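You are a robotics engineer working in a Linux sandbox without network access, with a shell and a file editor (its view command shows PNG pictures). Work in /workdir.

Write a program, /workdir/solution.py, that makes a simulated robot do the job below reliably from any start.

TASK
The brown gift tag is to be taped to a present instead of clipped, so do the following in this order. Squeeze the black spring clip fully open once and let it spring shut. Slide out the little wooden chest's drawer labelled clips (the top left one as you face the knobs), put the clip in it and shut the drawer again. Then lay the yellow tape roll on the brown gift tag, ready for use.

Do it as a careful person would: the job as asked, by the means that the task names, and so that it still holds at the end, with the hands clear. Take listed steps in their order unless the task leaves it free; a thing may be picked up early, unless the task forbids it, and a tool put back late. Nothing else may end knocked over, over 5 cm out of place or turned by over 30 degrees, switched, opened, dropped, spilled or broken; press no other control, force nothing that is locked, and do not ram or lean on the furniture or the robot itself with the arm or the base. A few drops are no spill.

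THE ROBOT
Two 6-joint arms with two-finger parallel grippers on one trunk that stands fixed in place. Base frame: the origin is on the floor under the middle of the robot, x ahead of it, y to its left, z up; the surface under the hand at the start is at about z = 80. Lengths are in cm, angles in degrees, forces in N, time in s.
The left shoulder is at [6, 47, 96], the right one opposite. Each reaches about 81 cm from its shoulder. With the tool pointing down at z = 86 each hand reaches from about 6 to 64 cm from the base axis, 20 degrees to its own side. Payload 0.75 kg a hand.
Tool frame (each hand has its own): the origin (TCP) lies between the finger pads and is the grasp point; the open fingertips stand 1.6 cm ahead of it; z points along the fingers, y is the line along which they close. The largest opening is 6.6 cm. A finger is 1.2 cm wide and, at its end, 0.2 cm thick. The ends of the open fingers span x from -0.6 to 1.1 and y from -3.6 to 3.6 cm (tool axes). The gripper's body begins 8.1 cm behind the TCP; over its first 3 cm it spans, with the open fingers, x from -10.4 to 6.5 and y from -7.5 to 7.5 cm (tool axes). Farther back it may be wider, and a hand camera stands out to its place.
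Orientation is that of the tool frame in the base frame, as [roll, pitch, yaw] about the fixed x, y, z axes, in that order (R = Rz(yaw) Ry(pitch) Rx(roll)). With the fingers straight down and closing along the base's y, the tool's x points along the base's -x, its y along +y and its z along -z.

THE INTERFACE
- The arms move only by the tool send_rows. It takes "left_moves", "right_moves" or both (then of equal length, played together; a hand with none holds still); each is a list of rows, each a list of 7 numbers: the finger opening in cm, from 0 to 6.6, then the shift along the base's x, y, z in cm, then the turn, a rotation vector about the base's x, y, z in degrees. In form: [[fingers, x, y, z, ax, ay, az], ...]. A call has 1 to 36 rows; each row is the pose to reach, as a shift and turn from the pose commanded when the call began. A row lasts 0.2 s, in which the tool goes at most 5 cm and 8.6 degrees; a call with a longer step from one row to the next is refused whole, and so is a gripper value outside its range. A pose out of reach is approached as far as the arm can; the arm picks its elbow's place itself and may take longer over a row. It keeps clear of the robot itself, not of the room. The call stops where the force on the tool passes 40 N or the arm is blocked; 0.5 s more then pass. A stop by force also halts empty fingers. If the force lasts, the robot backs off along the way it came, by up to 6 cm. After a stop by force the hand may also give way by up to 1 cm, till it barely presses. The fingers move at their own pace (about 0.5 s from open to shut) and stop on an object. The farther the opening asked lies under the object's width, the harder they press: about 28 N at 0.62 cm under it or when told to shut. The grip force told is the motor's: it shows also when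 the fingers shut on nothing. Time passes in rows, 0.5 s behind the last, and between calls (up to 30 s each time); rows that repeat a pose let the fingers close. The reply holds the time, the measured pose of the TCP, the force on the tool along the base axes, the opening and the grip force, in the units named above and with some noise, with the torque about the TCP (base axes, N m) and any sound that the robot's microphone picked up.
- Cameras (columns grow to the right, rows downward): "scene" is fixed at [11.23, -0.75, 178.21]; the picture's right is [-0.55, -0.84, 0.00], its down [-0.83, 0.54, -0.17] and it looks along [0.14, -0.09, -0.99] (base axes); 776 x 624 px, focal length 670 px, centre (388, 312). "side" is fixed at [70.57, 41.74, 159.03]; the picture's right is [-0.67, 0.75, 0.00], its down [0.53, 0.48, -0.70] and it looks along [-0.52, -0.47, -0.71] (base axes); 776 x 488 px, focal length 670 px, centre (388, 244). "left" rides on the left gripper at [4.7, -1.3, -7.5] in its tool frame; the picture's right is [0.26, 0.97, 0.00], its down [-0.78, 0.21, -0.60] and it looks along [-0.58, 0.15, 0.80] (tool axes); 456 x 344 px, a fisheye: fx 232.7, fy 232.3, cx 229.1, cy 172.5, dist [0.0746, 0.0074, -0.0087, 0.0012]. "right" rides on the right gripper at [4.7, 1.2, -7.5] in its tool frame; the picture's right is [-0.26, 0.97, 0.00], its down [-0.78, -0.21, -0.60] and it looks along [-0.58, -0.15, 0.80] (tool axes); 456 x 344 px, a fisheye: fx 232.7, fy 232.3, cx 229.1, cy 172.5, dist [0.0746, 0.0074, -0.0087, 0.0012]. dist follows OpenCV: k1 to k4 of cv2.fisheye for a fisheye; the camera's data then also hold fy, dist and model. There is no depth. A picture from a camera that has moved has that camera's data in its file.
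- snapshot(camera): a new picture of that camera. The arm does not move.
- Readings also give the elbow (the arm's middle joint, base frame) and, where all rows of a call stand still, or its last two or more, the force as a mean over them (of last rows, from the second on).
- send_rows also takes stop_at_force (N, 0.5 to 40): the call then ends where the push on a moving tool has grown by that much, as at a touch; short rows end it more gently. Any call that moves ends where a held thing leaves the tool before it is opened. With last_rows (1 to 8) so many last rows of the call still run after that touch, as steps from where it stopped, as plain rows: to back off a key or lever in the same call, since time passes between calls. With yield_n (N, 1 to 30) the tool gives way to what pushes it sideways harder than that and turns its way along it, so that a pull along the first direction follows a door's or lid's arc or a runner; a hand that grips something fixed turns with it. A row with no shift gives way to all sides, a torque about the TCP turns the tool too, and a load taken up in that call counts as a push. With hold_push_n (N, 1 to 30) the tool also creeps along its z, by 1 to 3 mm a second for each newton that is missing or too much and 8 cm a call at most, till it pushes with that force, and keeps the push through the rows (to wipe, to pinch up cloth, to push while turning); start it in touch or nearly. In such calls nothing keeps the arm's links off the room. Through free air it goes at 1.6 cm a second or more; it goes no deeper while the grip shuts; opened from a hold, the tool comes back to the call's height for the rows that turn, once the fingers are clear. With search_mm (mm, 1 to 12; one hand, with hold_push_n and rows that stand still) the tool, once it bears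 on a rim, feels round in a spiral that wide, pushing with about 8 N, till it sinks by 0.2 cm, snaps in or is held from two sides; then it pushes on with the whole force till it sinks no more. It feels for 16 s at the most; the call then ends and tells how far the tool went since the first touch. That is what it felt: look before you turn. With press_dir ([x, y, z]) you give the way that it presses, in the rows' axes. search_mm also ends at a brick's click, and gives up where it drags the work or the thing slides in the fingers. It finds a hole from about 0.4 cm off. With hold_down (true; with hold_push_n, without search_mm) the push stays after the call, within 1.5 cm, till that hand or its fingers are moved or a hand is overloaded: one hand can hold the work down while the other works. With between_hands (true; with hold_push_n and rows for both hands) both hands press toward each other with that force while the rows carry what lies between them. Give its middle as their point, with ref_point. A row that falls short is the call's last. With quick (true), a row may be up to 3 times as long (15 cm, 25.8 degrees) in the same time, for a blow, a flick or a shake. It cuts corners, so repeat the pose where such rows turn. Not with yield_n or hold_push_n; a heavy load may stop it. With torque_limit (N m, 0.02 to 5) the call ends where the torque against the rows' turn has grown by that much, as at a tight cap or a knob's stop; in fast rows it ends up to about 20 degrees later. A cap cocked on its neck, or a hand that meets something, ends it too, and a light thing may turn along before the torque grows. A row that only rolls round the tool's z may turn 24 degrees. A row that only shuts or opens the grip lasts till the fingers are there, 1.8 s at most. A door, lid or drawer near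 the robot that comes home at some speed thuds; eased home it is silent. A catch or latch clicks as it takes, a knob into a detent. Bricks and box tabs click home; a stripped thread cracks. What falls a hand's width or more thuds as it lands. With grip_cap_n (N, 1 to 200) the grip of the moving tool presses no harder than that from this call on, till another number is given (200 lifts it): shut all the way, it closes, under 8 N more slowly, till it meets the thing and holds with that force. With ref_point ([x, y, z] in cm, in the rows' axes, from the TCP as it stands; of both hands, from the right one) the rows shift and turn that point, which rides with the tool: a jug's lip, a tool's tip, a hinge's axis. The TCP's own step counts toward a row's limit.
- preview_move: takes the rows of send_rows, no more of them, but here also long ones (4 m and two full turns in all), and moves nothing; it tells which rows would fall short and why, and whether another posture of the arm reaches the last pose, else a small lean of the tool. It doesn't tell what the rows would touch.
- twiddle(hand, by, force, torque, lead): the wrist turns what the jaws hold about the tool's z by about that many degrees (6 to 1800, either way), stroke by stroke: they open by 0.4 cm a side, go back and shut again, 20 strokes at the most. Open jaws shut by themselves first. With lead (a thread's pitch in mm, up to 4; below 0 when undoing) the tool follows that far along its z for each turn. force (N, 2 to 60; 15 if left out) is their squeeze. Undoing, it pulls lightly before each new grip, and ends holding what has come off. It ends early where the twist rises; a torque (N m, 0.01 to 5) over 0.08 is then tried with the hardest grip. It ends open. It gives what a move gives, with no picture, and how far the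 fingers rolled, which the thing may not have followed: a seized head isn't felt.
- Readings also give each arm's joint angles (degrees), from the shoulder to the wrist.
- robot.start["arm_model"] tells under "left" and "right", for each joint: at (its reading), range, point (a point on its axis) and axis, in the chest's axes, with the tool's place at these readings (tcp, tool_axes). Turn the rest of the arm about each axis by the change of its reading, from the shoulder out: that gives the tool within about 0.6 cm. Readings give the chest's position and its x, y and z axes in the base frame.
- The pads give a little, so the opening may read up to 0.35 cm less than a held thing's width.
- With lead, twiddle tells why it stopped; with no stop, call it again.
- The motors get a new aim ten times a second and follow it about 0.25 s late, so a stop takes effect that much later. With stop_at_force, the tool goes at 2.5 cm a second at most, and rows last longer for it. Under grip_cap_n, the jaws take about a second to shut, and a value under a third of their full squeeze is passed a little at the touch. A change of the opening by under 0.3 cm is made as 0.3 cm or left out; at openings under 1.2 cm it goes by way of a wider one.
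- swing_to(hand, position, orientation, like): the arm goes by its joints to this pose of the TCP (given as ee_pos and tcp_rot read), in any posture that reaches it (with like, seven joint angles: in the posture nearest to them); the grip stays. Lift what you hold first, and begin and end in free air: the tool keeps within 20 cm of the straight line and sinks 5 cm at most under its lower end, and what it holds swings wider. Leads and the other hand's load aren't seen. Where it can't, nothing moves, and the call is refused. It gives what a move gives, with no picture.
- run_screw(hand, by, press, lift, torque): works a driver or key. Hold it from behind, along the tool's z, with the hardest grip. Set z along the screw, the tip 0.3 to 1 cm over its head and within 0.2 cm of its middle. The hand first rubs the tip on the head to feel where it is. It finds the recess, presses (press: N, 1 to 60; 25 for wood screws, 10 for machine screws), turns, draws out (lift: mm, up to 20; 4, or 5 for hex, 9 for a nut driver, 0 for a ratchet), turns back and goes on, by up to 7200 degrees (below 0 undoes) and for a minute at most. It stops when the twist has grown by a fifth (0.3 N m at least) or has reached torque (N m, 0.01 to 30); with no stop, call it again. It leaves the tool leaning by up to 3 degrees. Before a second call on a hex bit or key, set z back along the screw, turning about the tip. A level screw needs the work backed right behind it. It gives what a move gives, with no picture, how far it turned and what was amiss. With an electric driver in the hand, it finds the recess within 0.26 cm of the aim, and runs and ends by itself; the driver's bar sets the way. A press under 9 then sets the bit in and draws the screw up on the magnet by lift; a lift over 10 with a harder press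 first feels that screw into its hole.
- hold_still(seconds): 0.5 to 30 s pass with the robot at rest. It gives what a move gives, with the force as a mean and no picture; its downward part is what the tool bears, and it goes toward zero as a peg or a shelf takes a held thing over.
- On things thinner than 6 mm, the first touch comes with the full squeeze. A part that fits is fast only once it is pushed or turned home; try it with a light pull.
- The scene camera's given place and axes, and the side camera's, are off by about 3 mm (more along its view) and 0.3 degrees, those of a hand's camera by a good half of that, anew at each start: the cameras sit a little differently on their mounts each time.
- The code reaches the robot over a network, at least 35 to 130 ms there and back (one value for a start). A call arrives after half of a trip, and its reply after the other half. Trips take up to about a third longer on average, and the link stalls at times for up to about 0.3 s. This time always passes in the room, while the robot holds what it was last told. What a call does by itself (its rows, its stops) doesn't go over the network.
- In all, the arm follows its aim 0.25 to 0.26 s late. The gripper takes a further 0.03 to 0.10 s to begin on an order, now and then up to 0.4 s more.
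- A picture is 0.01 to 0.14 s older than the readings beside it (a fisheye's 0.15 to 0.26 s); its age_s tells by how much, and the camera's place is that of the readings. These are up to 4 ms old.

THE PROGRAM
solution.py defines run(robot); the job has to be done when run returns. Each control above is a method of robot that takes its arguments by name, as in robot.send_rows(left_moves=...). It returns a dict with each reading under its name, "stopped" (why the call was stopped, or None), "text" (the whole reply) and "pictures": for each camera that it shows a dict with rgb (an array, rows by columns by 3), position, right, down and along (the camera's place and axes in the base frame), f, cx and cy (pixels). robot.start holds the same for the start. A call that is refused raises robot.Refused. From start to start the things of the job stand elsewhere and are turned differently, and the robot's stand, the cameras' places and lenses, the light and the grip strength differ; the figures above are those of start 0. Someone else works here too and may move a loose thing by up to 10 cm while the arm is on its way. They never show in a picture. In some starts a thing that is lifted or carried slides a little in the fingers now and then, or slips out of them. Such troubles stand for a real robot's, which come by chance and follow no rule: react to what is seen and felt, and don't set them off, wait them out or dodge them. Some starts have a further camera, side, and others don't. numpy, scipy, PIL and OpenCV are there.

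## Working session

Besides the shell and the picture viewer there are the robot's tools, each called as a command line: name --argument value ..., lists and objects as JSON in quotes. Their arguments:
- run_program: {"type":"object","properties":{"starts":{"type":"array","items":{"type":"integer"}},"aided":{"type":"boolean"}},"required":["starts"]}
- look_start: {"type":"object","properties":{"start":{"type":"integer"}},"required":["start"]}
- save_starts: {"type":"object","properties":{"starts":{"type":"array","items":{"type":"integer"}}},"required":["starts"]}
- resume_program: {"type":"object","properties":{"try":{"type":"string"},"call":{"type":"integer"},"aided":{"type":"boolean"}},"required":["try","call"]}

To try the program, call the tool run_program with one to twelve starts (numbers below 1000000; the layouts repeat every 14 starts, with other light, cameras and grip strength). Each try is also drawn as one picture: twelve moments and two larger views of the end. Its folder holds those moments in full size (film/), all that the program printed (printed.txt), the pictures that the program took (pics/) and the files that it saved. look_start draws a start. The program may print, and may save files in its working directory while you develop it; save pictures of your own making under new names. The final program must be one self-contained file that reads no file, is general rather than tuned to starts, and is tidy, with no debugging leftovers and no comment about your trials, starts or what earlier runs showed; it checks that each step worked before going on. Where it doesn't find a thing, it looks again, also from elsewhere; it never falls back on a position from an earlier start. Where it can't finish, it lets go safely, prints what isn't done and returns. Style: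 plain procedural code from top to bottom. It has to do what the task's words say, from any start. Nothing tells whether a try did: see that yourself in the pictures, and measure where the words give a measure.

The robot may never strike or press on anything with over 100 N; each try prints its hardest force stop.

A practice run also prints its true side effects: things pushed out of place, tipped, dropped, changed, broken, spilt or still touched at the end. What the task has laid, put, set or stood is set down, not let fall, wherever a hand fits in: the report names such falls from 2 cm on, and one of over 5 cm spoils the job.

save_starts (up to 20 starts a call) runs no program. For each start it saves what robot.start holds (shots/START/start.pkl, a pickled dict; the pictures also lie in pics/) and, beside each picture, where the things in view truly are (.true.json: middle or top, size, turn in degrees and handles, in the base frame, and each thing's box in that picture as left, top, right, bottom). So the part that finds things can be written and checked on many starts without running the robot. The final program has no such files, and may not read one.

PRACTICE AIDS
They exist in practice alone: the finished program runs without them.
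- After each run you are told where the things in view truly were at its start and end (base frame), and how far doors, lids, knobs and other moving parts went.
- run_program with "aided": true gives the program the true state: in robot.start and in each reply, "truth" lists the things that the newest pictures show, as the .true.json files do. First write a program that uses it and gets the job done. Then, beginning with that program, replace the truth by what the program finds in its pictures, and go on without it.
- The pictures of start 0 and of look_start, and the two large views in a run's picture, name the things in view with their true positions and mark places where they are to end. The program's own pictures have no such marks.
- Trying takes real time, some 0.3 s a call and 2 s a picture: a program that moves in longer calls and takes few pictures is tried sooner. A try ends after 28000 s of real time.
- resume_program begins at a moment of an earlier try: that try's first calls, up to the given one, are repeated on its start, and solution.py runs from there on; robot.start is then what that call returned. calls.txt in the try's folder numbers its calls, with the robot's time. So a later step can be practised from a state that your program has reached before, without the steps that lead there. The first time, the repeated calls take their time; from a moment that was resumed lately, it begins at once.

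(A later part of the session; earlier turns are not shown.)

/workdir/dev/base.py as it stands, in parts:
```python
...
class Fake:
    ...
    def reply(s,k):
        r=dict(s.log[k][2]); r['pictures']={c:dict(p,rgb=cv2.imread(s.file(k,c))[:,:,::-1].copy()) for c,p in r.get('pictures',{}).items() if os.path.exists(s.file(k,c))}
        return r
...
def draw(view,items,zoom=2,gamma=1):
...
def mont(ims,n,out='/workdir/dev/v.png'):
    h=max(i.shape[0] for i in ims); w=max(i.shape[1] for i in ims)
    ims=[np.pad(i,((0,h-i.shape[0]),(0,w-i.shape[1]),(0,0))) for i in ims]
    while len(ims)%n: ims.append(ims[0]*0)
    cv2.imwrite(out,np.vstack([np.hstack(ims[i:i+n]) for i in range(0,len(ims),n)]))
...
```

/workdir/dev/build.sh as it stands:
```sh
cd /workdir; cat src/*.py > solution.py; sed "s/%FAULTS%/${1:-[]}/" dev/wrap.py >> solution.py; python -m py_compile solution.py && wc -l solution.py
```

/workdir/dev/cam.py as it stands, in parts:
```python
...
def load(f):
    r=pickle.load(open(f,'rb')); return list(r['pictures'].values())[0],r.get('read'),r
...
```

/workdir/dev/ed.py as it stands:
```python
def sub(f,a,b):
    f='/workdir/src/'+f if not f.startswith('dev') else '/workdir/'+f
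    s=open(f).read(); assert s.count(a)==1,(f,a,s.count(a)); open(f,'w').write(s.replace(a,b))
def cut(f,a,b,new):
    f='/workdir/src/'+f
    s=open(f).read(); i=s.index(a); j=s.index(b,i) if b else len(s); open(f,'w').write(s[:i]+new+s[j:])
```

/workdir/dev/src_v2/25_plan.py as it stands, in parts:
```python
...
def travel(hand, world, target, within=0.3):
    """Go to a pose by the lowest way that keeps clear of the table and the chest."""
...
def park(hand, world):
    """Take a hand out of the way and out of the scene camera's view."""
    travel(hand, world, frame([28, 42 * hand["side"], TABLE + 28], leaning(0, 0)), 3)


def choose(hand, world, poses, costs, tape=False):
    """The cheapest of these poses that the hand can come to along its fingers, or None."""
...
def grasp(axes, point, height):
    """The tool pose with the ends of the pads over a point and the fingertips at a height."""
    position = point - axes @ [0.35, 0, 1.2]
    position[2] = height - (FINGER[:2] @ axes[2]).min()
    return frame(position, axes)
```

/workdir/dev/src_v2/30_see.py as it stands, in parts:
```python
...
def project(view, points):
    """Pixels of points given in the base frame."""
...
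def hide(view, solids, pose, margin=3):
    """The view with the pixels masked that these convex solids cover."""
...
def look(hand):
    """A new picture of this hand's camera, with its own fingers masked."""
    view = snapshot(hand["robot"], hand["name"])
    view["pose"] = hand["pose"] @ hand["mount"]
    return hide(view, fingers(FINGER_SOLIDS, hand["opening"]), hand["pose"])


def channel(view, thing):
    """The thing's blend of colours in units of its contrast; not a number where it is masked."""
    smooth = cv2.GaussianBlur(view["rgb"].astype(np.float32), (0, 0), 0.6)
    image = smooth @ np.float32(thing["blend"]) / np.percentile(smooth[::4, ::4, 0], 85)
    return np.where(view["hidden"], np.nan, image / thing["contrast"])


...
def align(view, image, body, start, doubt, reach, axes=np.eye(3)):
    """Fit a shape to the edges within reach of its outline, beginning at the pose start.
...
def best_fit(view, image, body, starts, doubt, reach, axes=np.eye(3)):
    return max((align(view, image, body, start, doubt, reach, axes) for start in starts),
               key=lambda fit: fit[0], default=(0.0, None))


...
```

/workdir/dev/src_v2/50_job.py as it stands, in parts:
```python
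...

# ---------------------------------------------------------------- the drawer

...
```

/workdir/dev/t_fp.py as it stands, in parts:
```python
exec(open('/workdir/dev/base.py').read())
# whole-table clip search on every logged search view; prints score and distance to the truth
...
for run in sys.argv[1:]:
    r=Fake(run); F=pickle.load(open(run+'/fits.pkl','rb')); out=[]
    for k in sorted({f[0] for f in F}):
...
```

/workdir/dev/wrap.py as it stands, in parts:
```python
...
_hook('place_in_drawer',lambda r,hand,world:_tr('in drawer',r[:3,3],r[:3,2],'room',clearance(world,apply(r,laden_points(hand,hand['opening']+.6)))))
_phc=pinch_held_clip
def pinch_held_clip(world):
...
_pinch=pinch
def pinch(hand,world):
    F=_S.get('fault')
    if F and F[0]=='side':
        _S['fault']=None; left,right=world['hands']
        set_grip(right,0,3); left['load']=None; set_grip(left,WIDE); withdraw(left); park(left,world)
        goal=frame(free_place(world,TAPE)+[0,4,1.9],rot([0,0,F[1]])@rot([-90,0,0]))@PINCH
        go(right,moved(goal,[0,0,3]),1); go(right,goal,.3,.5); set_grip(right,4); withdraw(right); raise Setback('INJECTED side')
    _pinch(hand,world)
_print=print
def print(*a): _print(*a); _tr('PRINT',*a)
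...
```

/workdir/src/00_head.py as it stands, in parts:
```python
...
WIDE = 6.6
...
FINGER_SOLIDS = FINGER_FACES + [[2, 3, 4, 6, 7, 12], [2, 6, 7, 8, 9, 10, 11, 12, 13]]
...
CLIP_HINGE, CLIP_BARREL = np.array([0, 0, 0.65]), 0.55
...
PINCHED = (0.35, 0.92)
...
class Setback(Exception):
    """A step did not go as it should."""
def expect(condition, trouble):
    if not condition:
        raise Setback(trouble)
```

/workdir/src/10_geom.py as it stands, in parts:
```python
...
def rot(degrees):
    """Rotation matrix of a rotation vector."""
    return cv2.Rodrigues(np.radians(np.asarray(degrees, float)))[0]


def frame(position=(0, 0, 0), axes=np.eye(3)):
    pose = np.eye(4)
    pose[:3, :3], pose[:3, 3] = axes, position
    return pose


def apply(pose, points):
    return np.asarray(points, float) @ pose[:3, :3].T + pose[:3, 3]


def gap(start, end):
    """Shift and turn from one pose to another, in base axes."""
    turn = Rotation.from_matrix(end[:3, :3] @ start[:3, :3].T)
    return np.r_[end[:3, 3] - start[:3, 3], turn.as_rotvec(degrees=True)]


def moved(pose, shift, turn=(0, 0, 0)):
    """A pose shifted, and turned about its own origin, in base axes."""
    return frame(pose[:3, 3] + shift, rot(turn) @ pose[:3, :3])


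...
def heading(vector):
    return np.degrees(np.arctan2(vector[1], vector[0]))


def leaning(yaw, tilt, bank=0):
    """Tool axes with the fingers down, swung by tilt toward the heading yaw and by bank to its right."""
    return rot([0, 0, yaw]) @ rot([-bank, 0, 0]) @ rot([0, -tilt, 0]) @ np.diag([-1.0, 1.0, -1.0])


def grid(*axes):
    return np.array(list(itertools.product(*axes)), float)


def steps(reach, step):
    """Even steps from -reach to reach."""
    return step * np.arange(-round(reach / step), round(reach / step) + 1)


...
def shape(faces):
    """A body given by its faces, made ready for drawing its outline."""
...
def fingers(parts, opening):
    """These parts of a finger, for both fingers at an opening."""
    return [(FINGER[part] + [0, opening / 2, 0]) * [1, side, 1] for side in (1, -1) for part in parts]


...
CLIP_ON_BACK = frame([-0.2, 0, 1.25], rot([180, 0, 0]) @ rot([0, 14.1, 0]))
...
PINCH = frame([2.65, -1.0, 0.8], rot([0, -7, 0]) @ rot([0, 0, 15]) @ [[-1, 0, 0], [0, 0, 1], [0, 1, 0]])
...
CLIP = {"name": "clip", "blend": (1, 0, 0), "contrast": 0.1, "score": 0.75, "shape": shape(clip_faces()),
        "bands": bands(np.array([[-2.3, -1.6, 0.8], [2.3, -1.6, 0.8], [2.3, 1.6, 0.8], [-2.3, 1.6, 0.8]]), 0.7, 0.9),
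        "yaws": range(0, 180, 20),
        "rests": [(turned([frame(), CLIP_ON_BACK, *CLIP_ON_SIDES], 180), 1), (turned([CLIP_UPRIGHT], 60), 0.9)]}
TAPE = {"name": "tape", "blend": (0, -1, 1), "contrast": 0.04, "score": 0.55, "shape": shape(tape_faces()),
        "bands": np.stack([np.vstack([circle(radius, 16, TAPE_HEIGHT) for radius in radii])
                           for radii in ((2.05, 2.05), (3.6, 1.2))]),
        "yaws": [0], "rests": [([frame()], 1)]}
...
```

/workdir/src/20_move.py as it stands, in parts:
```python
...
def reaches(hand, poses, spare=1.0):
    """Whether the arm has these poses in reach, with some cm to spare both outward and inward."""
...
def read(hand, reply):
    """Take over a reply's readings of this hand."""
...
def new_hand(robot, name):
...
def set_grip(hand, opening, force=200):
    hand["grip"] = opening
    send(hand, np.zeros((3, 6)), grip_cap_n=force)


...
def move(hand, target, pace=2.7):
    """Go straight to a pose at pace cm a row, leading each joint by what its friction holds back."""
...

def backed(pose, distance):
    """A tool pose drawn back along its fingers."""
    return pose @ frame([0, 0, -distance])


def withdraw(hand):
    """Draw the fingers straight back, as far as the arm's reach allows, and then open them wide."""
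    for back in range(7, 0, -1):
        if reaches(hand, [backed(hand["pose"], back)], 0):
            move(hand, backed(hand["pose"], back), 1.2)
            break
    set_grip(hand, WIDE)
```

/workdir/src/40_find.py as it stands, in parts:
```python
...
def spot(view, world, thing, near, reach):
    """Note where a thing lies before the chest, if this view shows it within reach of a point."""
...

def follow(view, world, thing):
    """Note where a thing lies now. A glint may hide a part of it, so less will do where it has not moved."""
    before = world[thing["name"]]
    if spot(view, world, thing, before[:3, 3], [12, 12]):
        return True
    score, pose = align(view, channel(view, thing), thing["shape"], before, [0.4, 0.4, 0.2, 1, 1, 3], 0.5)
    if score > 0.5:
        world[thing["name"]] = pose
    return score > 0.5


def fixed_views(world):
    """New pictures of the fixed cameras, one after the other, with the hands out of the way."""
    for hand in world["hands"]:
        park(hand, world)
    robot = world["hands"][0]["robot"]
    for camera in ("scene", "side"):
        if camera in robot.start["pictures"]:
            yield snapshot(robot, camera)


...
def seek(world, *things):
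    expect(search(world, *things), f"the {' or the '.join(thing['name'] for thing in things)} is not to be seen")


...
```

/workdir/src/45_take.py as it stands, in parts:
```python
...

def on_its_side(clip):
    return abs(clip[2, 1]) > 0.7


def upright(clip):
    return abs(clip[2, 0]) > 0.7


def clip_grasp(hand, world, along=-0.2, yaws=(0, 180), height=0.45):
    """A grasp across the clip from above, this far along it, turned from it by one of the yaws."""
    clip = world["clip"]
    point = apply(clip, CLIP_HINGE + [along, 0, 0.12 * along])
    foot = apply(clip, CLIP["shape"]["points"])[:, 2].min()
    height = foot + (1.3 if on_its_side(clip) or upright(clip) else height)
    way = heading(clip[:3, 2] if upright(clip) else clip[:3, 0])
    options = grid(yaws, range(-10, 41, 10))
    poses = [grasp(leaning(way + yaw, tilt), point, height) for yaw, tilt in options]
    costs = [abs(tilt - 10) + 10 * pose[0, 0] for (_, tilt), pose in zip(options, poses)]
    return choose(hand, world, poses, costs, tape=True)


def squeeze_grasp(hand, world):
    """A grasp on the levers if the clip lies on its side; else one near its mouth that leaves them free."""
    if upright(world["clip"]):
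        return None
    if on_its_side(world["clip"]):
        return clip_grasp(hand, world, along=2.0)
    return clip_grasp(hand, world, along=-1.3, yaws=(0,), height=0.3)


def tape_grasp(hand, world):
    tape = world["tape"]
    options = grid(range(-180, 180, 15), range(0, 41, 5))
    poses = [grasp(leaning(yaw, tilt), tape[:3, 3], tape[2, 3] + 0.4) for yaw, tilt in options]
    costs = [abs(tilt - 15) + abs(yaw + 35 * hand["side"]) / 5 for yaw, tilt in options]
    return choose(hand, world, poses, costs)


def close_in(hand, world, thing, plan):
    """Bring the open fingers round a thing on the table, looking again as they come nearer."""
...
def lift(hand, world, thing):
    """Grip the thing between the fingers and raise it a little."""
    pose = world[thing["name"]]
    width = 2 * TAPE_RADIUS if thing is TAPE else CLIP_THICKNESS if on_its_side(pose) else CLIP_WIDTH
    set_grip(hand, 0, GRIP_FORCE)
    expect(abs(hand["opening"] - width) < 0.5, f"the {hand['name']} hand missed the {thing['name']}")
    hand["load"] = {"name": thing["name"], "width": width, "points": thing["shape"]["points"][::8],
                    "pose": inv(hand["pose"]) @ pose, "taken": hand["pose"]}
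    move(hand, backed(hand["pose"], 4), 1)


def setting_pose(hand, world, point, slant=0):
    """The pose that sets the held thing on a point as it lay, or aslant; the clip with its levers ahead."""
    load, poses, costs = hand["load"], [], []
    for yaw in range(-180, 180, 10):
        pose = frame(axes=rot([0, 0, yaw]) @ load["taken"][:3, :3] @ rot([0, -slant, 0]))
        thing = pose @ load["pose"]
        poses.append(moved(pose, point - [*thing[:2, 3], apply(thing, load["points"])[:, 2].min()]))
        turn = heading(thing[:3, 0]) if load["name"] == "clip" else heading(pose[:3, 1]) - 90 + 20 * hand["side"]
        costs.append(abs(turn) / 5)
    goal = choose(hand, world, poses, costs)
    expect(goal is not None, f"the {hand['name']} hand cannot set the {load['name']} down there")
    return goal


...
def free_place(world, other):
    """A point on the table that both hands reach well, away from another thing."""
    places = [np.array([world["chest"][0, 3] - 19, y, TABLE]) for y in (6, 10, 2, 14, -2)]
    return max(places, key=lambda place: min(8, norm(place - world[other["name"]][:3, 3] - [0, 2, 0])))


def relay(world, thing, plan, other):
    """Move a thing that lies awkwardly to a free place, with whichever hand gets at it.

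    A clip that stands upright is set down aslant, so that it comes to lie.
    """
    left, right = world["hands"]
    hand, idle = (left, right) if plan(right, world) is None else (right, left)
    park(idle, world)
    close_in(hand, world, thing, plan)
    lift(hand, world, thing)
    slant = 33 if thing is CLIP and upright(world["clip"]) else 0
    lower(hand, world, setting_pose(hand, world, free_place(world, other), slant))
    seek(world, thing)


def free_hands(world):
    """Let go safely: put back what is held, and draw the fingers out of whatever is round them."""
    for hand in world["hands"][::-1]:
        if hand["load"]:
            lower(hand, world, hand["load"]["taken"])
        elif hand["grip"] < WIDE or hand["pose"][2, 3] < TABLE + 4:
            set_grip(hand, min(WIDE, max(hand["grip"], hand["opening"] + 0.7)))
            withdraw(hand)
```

View /workdir/dev/v.png

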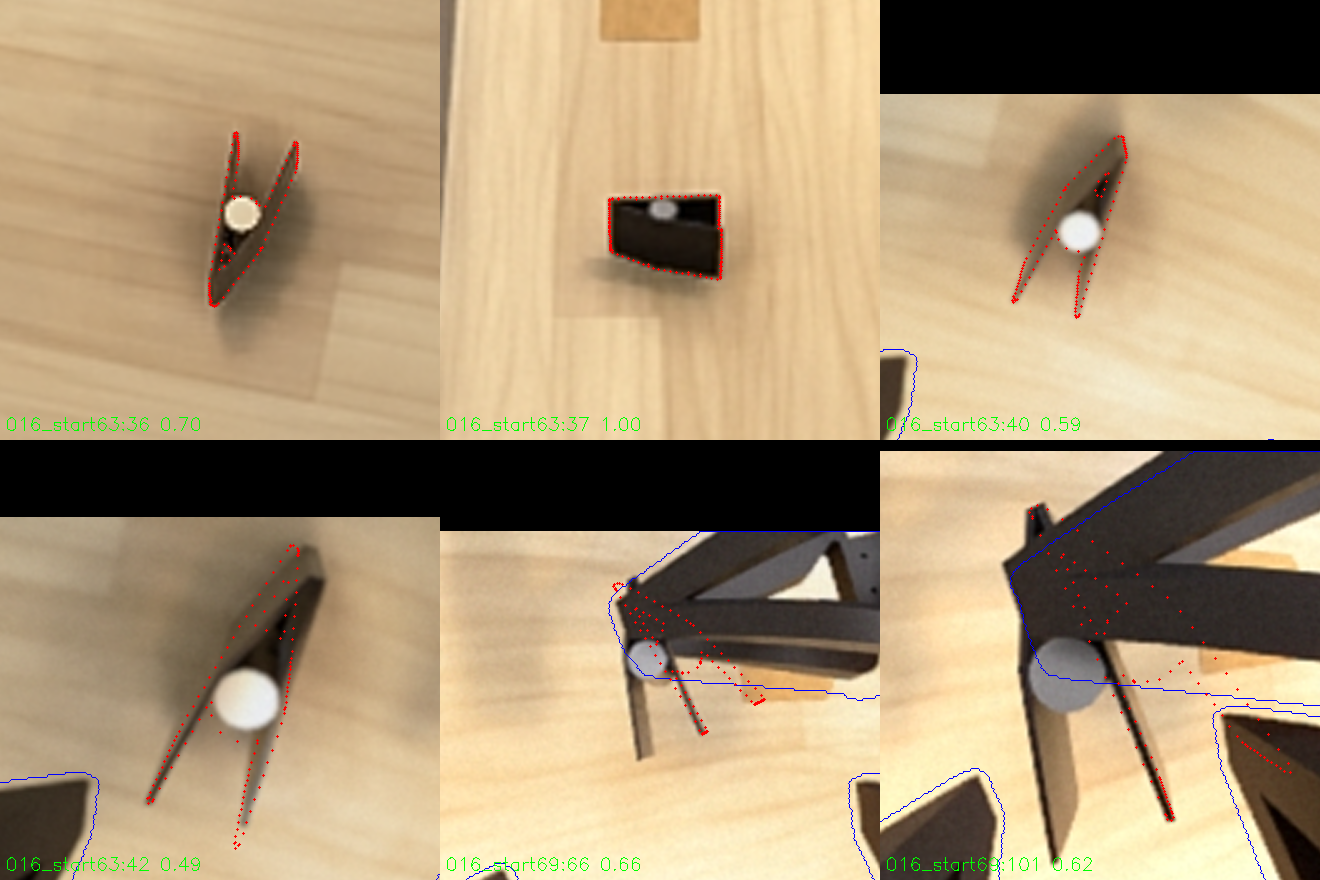

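```bash
cd /workdir; cat > /tmp/v.py <<'EOF'
exec(open('/workdir/dev/base.py').read())
B=CLIP['shape']; ims=[]
def vw(r,F,k):
    v=list(r.reply(k)['pictures'].values())[0]; f=[f for f in F if f[0]==k][0]; sh=v['rgb'].shape[:2]
    v['pose']=f[4]; v['hidden']=np.unpackbits(f[5])[:sh[0]*sh[1]].reshape(sh)>0; return v,f
def crop(v,p,t):
    z=2.2; im=draw(v,[(B,p)],z); c=np.int32(project(v,p[:3,3])*z); im=np.pad(im,((130,200),(165,165),(0,0)))[max(0,c[1]):c[1]+330,max(0,c[0]):c[0]+330].copy()
    cv2.putText(im,t,(5,320),0,.5,(0,255,0),1); ims.append(im)
for run,kss in (('016_start69',[(66,69),(95,98,101)]),('015_start63',[(50,53,55)]),('015_start67',None),('016_start68',None)):
  r=Fake('runs/'+run); F=pickle.load(open(r.run+'/fits.pkl','rb'))
  kss=kss or [[f[0] for f in F if 'pinch_held_clip' in f[6] and f[1]=='clip'][-3:]]
  for ks in kss:
    clip=frame([vw(r,F,ks[0])[1][3][0,3],6,86],rot([-45,0,0]))
    if run=='016_start68' or run=='015_start67' or run=='015_start63': clip[1,3]=round((vw(r,F,ks[0])[1][3][1,3]-2)/4)*4+2
    clip=clip@CLIP_ON_BACK
    for k in ks:
        v,f=vw(r,F,k); im=channel(v,CLIP)
        G=grid([0, -0.7, 0.7], [0, -0.7, 0.7], [0, -15, 15])
        fits=[align(v,im,B,clip@frame([x,0,z],rot([0,t,0])),[0.6, 0.4, 0.6, 1.5, 10, 1.5], 0.4, clip[:3, :3]) for x,z,t in G]
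        s,p=max(fits,key=lambda f:f[0]); pit=lambda p:gap(np.eye(4),inv(clip)@p)[4]
        print(run,k,'old %.2f new %.2f'%(f[2],s),gap(np.eye(4),p@inv(CLIP_ON_BACK)),'wrong best %.2f'%max([0]+[a for a,b in fits if abs(pit(b)-pit(p))>10]))
        clip=p
        if len(ims)<12: crop(v,p,f'{run}:{k} {s:.2f}')
mont(ims,4)
r=Fake('runs/016_start63'); F=pickle.load(open(r.run+'/fits.pkl','rb')); p=[f for f in F if f[0]==37][0][3]
for k in (40,42):
    v,f=vw(r,F,k); im=channel(v,CLIP); st=[moved(p,s) for s in grid(steps(1.5,.5),steps(1.5,.5),[0])]
    s,p=best_fit(v,im,B,st,[0.4, 0.4, 0.2, 1, 1, 3],.5); print(k,s,gap(np.eye(4),p))
    print(' bare',[round(best_fit(v,im,B,[moved(q,d) for q in st],[0.4, 0.4, 0.2, 1, 1, 3],.5)[0],2) for d in ([0,5,0],[0,-5,0],[-4,3,0],[4,0,0])])
EOF
python /tmp/v.py
```

```text
016_start69 66 old 0.66 new 0.95 [ 35.81   5.94  85.67 -44.63  -0.67   0.91] wrong best 0.63
016_start69 69 old 0.71 new 0.91 [ 35.81   6.    85.53 -44.63  -0.98   0.58] wrong best 0.39
016_start69 95 old 0.63 new 1.00 [ 35.59   6.04  85.49 -44.4   -0.06   0.02] wrong best 0.53
016_start69 98 old 0.64 new 0.91 [ 35.5    6.1   85.39 -44.52   0.35   1.17] wrong best 0.43
016_start69 101 old 0.62 new 0.86 [ 35.6    6.1   85.28 -46.45  -1.35  -1.59] wrong best 0.46
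015_start63 50 old 0.60 new 0.92 [ 30.28   6.14  86.2  -44.47   0.51   0.12] wrong best 0.57
015_start63 53 old 0.68 new 0.77 [ 30.26   6.45  85.84 -44.95   0.19  -0.98] wrong best 0.49
015_start63 55 old 0.65 new 0.89 [ 30.23   6.37  85.85 -44.35  -0.09   0.13] wrong best 0.53
015_start67 53 old 0.65 new 0.93 [ 30.6    6.05  85.94 -44.29   0.03  -0.09] wrong best 0.71
015_start67 56 old 0.73 new 0.94 [ 30.54   6.29  85.61 -44.56  -1.11  -0.59] wrong best 0.45
015_start67 58 old 0.72 new 0.91 [ 30.59   6.29  85.59 -45.26  -1.75  -1.57] wrong best 0.48
016_start68 79 old 0.65 new 0.97 [ 35.95   5.84  86.05 -44.17  -0.46   1.04] wrong best 0.64
016_start68 82 old 0.79 new 0.89 [ 35.89   5.92  85.92 -44.56  -1.78   0.63] wrong best 0.46
016_start68 84 old 0.73 new 0.89 [ 35.95   5.84  86.04 -45.48  -2.51  -1.02] wrong best 0.48
40 0.5818361702560699 [29.33  9.39 81.35 90.03  0.74  1.17]
 bare [np.float64(0.0), np.float64(0.12), np.float64(0.0), np.float64(0.21)]
42 0.6398587824078453 [29.24  9.41 81.46 89.9   1.22  0.6 ]
 bare [np.float64(0.0), np.float64(0.0), np.float64(0.15), np.float64(0.32)]
```

View /workdir/dev/v.png

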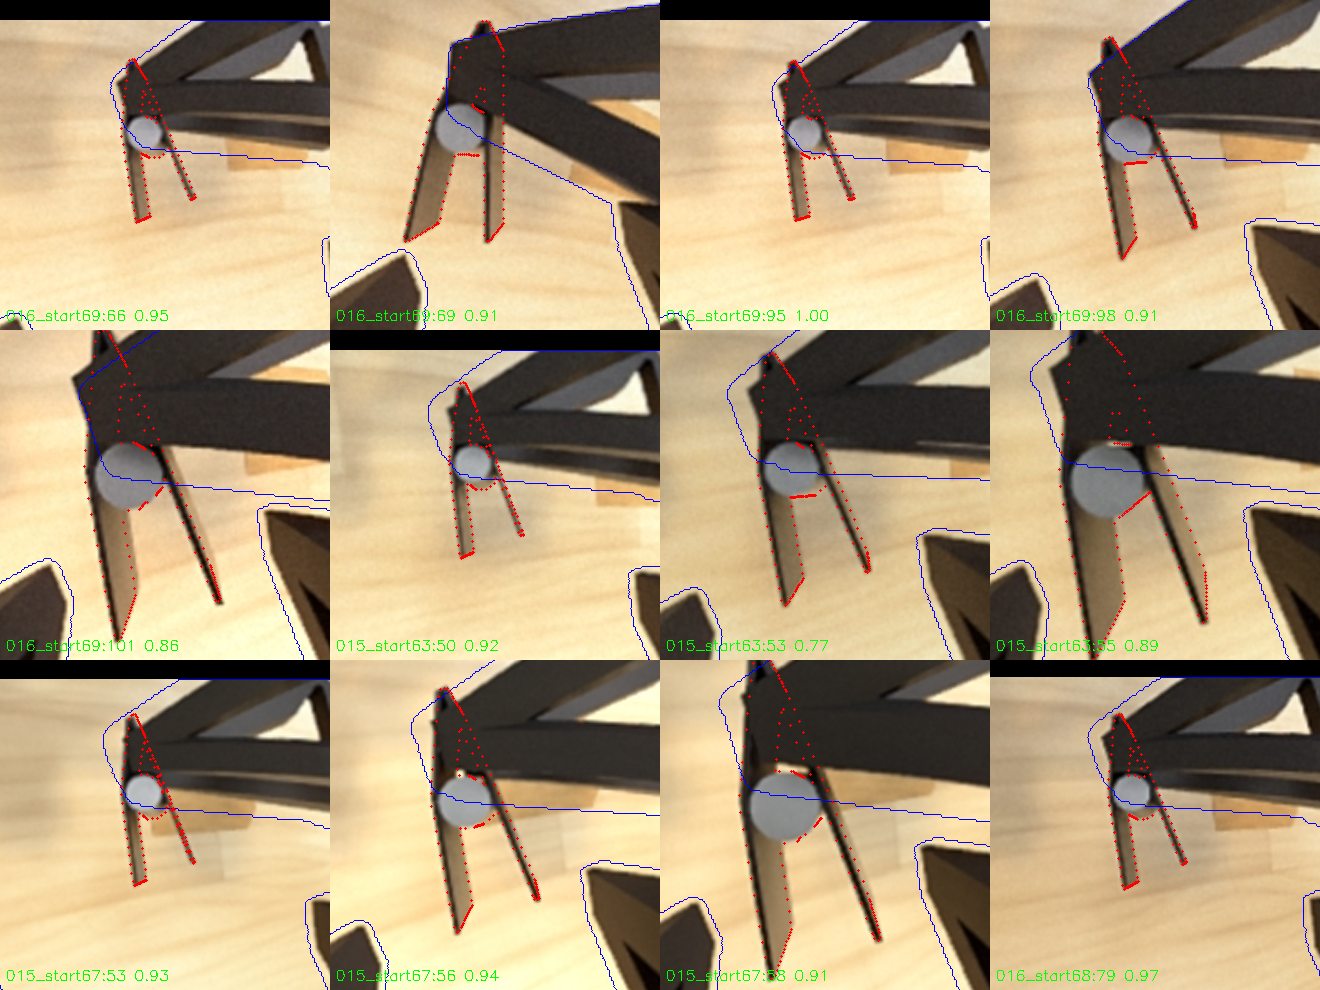

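```bash
cd /workdir; cat > /tmp/e.py <<'EOF'
exec(open('/workdir/dev/ed.py').read())
cut('20_move.py','def go(','def backed','''def off_target(hand, target):
    """How far the hand is from a pose; what counts most is the way along which the fingers close."""
    return norm(gap(frame(), inv(target) @ hand["pose"]) * [0.7, 1, 0.4, 0.1, 0.1, 0.1])


def go(hand, target, within=0.15, pace=2.7, tries=4):
    """Go to a pose and correct until the readings agree with it."""
    for _ in range(tries):
        if off_target(hand, target) < within:
            return
        expect(move(hand, target, pace) and off_target(hand, target) < 5, f"the {hand['name']} arm was held back")


''')
sub('20_move.py','''            move(hand, backed(hand["pose"], back), 1.2)
''','''            go(hand, backed(hand["pose"], back), 0, 1.2, tries=1)
''')
cut('40_find.py','def follow','def fixed_views','''def follow(view, world, thing):
    """Note where a thing lies now. Glints may hide a part of it, so less will do where it has not moved."""
    before = world[thing["name"]]
    if spot(view, world, thing, before[:3, 3], [12, 12]):
        return True
    starts = [moved(before, shift) for shift in grid(steps(1.5, 0.5), steps(1.5, 0.5), [0])]
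    score, pose = best_fit(view, channel(view, thing), thing["shape"], starts, [0.4, 0.4, 0.2, 1, 1, 3], 0.5)
    if score > 0.5:
        world[thing["name"]] = pose
    return score > 0.5


''')
cut('45_take.py','def on_its_side','def tape_grasp','''def on_its_side(clip):
    return abs(clip[2, 1]) > 0.7


def upright(clip):
    return abs(clip[2, 0]) > 0.7


def on_edge(clip):
    return on_its_side(clip) or upright(clip)


def face_up(clip):
    """The pose of a clip that lies on its plate and has its levers where this one has them."""
    return clip @ inv(CLIP_ON_BACK) if clip[2, 2] < 0 else clip


def clip_grasp(hand, world, along=-0.2, yaws=(0, 180), height=0.45):
    """A grasp across the clip from above, this far along it, turned from it by one of the yaws."""
    clip = world["clip"]
    point = apply(clip, CLIP_HINGE + [along, 0, 0.12 * along])
    height = apply(clip, CLIP["shape"]["points"])[:, 2].min() + (1.3 if on_edge(clip) else height)
    way = heading(clip[:3, 2] if upright(clip) else clip[:3, 0])
    options = grid(yaws, range(-10, 41, 10))
    poses = [grasp(leaning(way + yaw, tilt), point, height) for yaw, tilt in options]
    costs = [abs(tilt - 10) + 10 * pose[0, 0] for (_, tilt), pose in zip(options, poses)]
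    return choose(hand, world, poses, costs, tape=True)


def squeeze_grasp(hand, world):
    """A grasp near the mouth of the lying clip, which leaves its levers free."""
    return None if on_edge(world["clip"]) else clip_grasp(hand, world, along=-1.3, yaws=(0,), height=0.3)


''')
sub('45_take.py','''A clip that stands upright is set down aslant''','''A clip that stands on edge is set down aslant''')
sub('45_take.py','''    slant = 33 if thing is CLIP and upright(world["clip"]) else 0
''','''    pose = world[thing["name"]]
    slant = [35 * on_its_side(pose), -35 * upright(pose), 0]
''')
sub('45_take.py','''point, slant=0):''','''point, slant=(0, 0, 0)):''')
sub('45_take.py','''rot([0, -slant, 0]))''','''rot(slant))''')
sub('45_take.py','''            set_grip(hand, min(WIDE, max(hand["grip"], hand["opening"] + 0.7)))
''','''            set_grip(hand, hand["grip"] or min(WIDE, hand["opening"] + 0.7))
''')
cut('50_job.py','def pinch(','# ---------------------------------------------------------------- the drawer','''def close_in_on_levers(world):
    """Show the clip in the left hand to the right one, which brings its fingers round the levers by sight."""
    left, right = world["hands"]
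    shown = frame(free_place(world, TAPE) + [0, 0, 6], rot([-45, 0, 0]))
    travel(left, world, shown @ inv(face_up(world["clip"])) @ left["load"]["taken"])
    clip = face_up(left["pose"] @ left["load"]["pose"])
    for back, opening in ((8, WIDE), (2.5, 4.5), (0, 4.5)):
        if opening != right["grip"]:
            set_grip(right, opening)
        travel(right, world, backed(clip @ PINCH, back), 0.15 + back / 20)
        view = hide(look(right), fingers(FINGER_SOLIDS, left["opening"]), left["pose"], 8)
        starts = [clip @ frame([x, 0, z], rot([0, turn, 0])) @ rest for rest in (frame(), CLIP_ON_BACK)
                  for x, z, turn in grid([0, -0.7, 0.7], [0, -0.7, 0.7], [0, -15, 15])]
        score, seen = best_fit(view, channel(view, CLIP), CLIP["shape"], starts,
                               [0.6, 0.4, 0.6, 1.5, 10, 1.5], 0.4, clip[:3, :3])
        expect(score > 0.6, "the right hand does not see the clip")
        clip = face_up(seen)
    go(right, clip @ PINCH, 0.2, 0.5)


def squeeze_clip(world):
    """Squeeze the clip's levers to their stop once, let them spring back, and lay the clip down again."""
    left, right = world["hands"]
    seek(world, CLIP, TAPE)
    if world["squeezed"]:
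        return
    if squeeze_grasp(left, world) is None:
        relay(world, CLIP, clip_grasp, TAPE)
    close_in(left, world, CLIP, squeeze_grasp)
    lift(left, world, CLIP)
    close_in_on_levers(world)
    set_grip(right, 2.6)
    set_grip(right, 0)
    world["squeezed"] = PINCHED[0] < right["opening"] < PINCHED[1]
    set_grip(right, 4.5)
    expect(world["squeezed"], "the clip did not open fully")
    withdraw(right)
    park(right, world)
    free_hands(world)


''')
s=open('/workdir/dev/wrap.py').read()
i=s.index('_phc=pinch_held_clip'); j=s.index('_print=print')
s=s[:i]+'''_phc=close_in_on_levers
def close_in_on_levers(world):
    F=_S.get('fault')
    if F and F[0]=='roll':
        _S['fault']=None; left=world['hands'][0]
        travel(left,world,frame(free_place(world,TAPE)+[0,4,F[2]],rot([-F[1],0,0]))@inv(left['load']['pose']))
        left['load']=None; set_grip(left,WIDE); raise Setback('INJECTED drop')
    _phc(world)
    if F and F[0]=='side':
        _S['fault']=None; left,right=world['hands']
        set_grip(right,0,3); left['load']=None; set_grip(left,WIDE); withdraw(left); park(left,world)
        goal=frame([30,F[2],81.9],rot([0,0,F[1]])@rot([-90,0,0]))@PINCH
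        go(right,moved(goal,[0,0,3]),1); go(right,goal,.3,.5); set_grip(right,4); withdraw(right); raise Setback('INJECTED side')
'''+s[j:]
open('/workdir/dev/wrap.py','w').write(s)
EOF
python /tmp/e.py; cat > /tmp/t.py <<'EOF'
exec(open('/workdir/dev/base.py').read())
r=Fake('runs/016_start69'); R=new_hand(r,'right')
for y in (4,8):
  print([(a,reaches(R,[frame([30,y,z],rot([0,0,a])@rot([-90,0,0]))@PINCH for z in (81.9,85)],0)) for a in range(-180,180,30)])
EOF
python /tmp/t.py; grep -h "side\|FAULT" runs/016_start6[89]/printed.txt;  grep "PRINT\|go pinch\|travel right" runs/016_start68/trace.txt | head -20 | cut -c1-150
```

```text
[(-180, True), (-150, True), (-120, False), (-90, True), (-60, True), (-30, True), (0, False), (30, False), (60, False), (90, False), (120, False), (150, True)]
[(-180, True), (-150, True), (-120, False), (-90, True), (-60, True), (-30, False), (0, False), (30, False), (60, False), (90, False), (120, False), (150, False)]
FAULT ('side', 0)
FAULT ('side', 50)
  0 PRINT FAULT ('side', 0)
  2 go travel right to [ 29.  -4. 103.] calls 1 miss [-0.07 -0.1  -0.9  -1.3  -0.27 -0.42]
  5 go travel right to [ 42.23 -16.39  97.2 ] calls 1 miss [-0.06  0.15  0.35  0.36 -0.3   0.2 ]
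  7 go travel right to [ 41.4  -20.13  97.2 ] calls 1 miss [ 0.17 -0.1   0.07  0.61 -0.58 -0.02]
  9 go travel right to [ 40.7  -11.89  95.2 ] calls 1 miss [ 0.04  0.14 -0.13 -0.08 -0.17 -0.22]
 11 go travel right to [ 28. -42. 108.] calls 1 miss [-0.19  0.24  0.64  0.57 -0.86  0.33]
 21 go travel right to [ 28. -42. 108.] calls 0 miss [-0.22  0.83  0.7   0.62 -0.88  1.84]
 32 PRINT While squeezing the clip: the clip slipped out of the left hand.
 36 go travel right to [ 28. -42. 108.] calls 0 miss [-0.22  0.83  0.7   0.62 -0.88  1.84]
 48 go travel right to [40.49  0.41 92.99] calls 2 miss [ 0.01 -0.09 -0.39 -0.3   0.16  0.06]
 51 go travel right to [39.11  3.7  88.88] calls 1 miss [-0.05 -0.13 -0.2  -0.23 -0.18  0.05]
 53 go travel right to [38.37  5.39 87.11] calls 1 miss [-0.09 -0.09 -0.01  0.08  0.09 -0.05]
 55 go pinch_held_clip right to [38.35  5.43 86.97] calls 1 miss [ 0.03  0.04 -0.18 -0.27  0.23  0.17]
 60 PRINT While squeezing the clip: a place is out of the right hand's reach.
 64 go travel right to [ 28. -42. 108.] calls 1 miss [-0.47  0.39  0.5   0.72 -0.9   0.76]
 78 go travel right to [40.57  0.56 92.99] calls 2 miss [-0.05  0.03 -0.31 -0.43  0.36 -0.09]
 81 go travel right to [38.8   4.32 88.6 ] calls 1 miss [ 0.34  0.02  0.21  0.14 -0.26 -0.4 ]
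 83 go travel right to [38.42  6.   87.01] calls 1 miss [-0.03 -0.04 -0.07 -0.07 -0.2   0.33]
 85 go pinch_held_clip right to [38.49  5.88 87.24] calls 1 miss [-0.06  0.02 -0.23  0.04  0.21 -0.27]
 91 go travel right to [ 28. -42. 108.] calls 1 miss [-0.12  0.36  0.59  0.77 -1.49  0.8 ]
```

```bash
cd /workdir; sh dev/build.sh "{63:('roll',60,7),68:('side',-60,4),69:('side',-90,6),71:('side',-35,3),72:('roll',50,7),73:('roll',58,6),66:('roll',55,9)}"
```

```text
1207 solution.py
```

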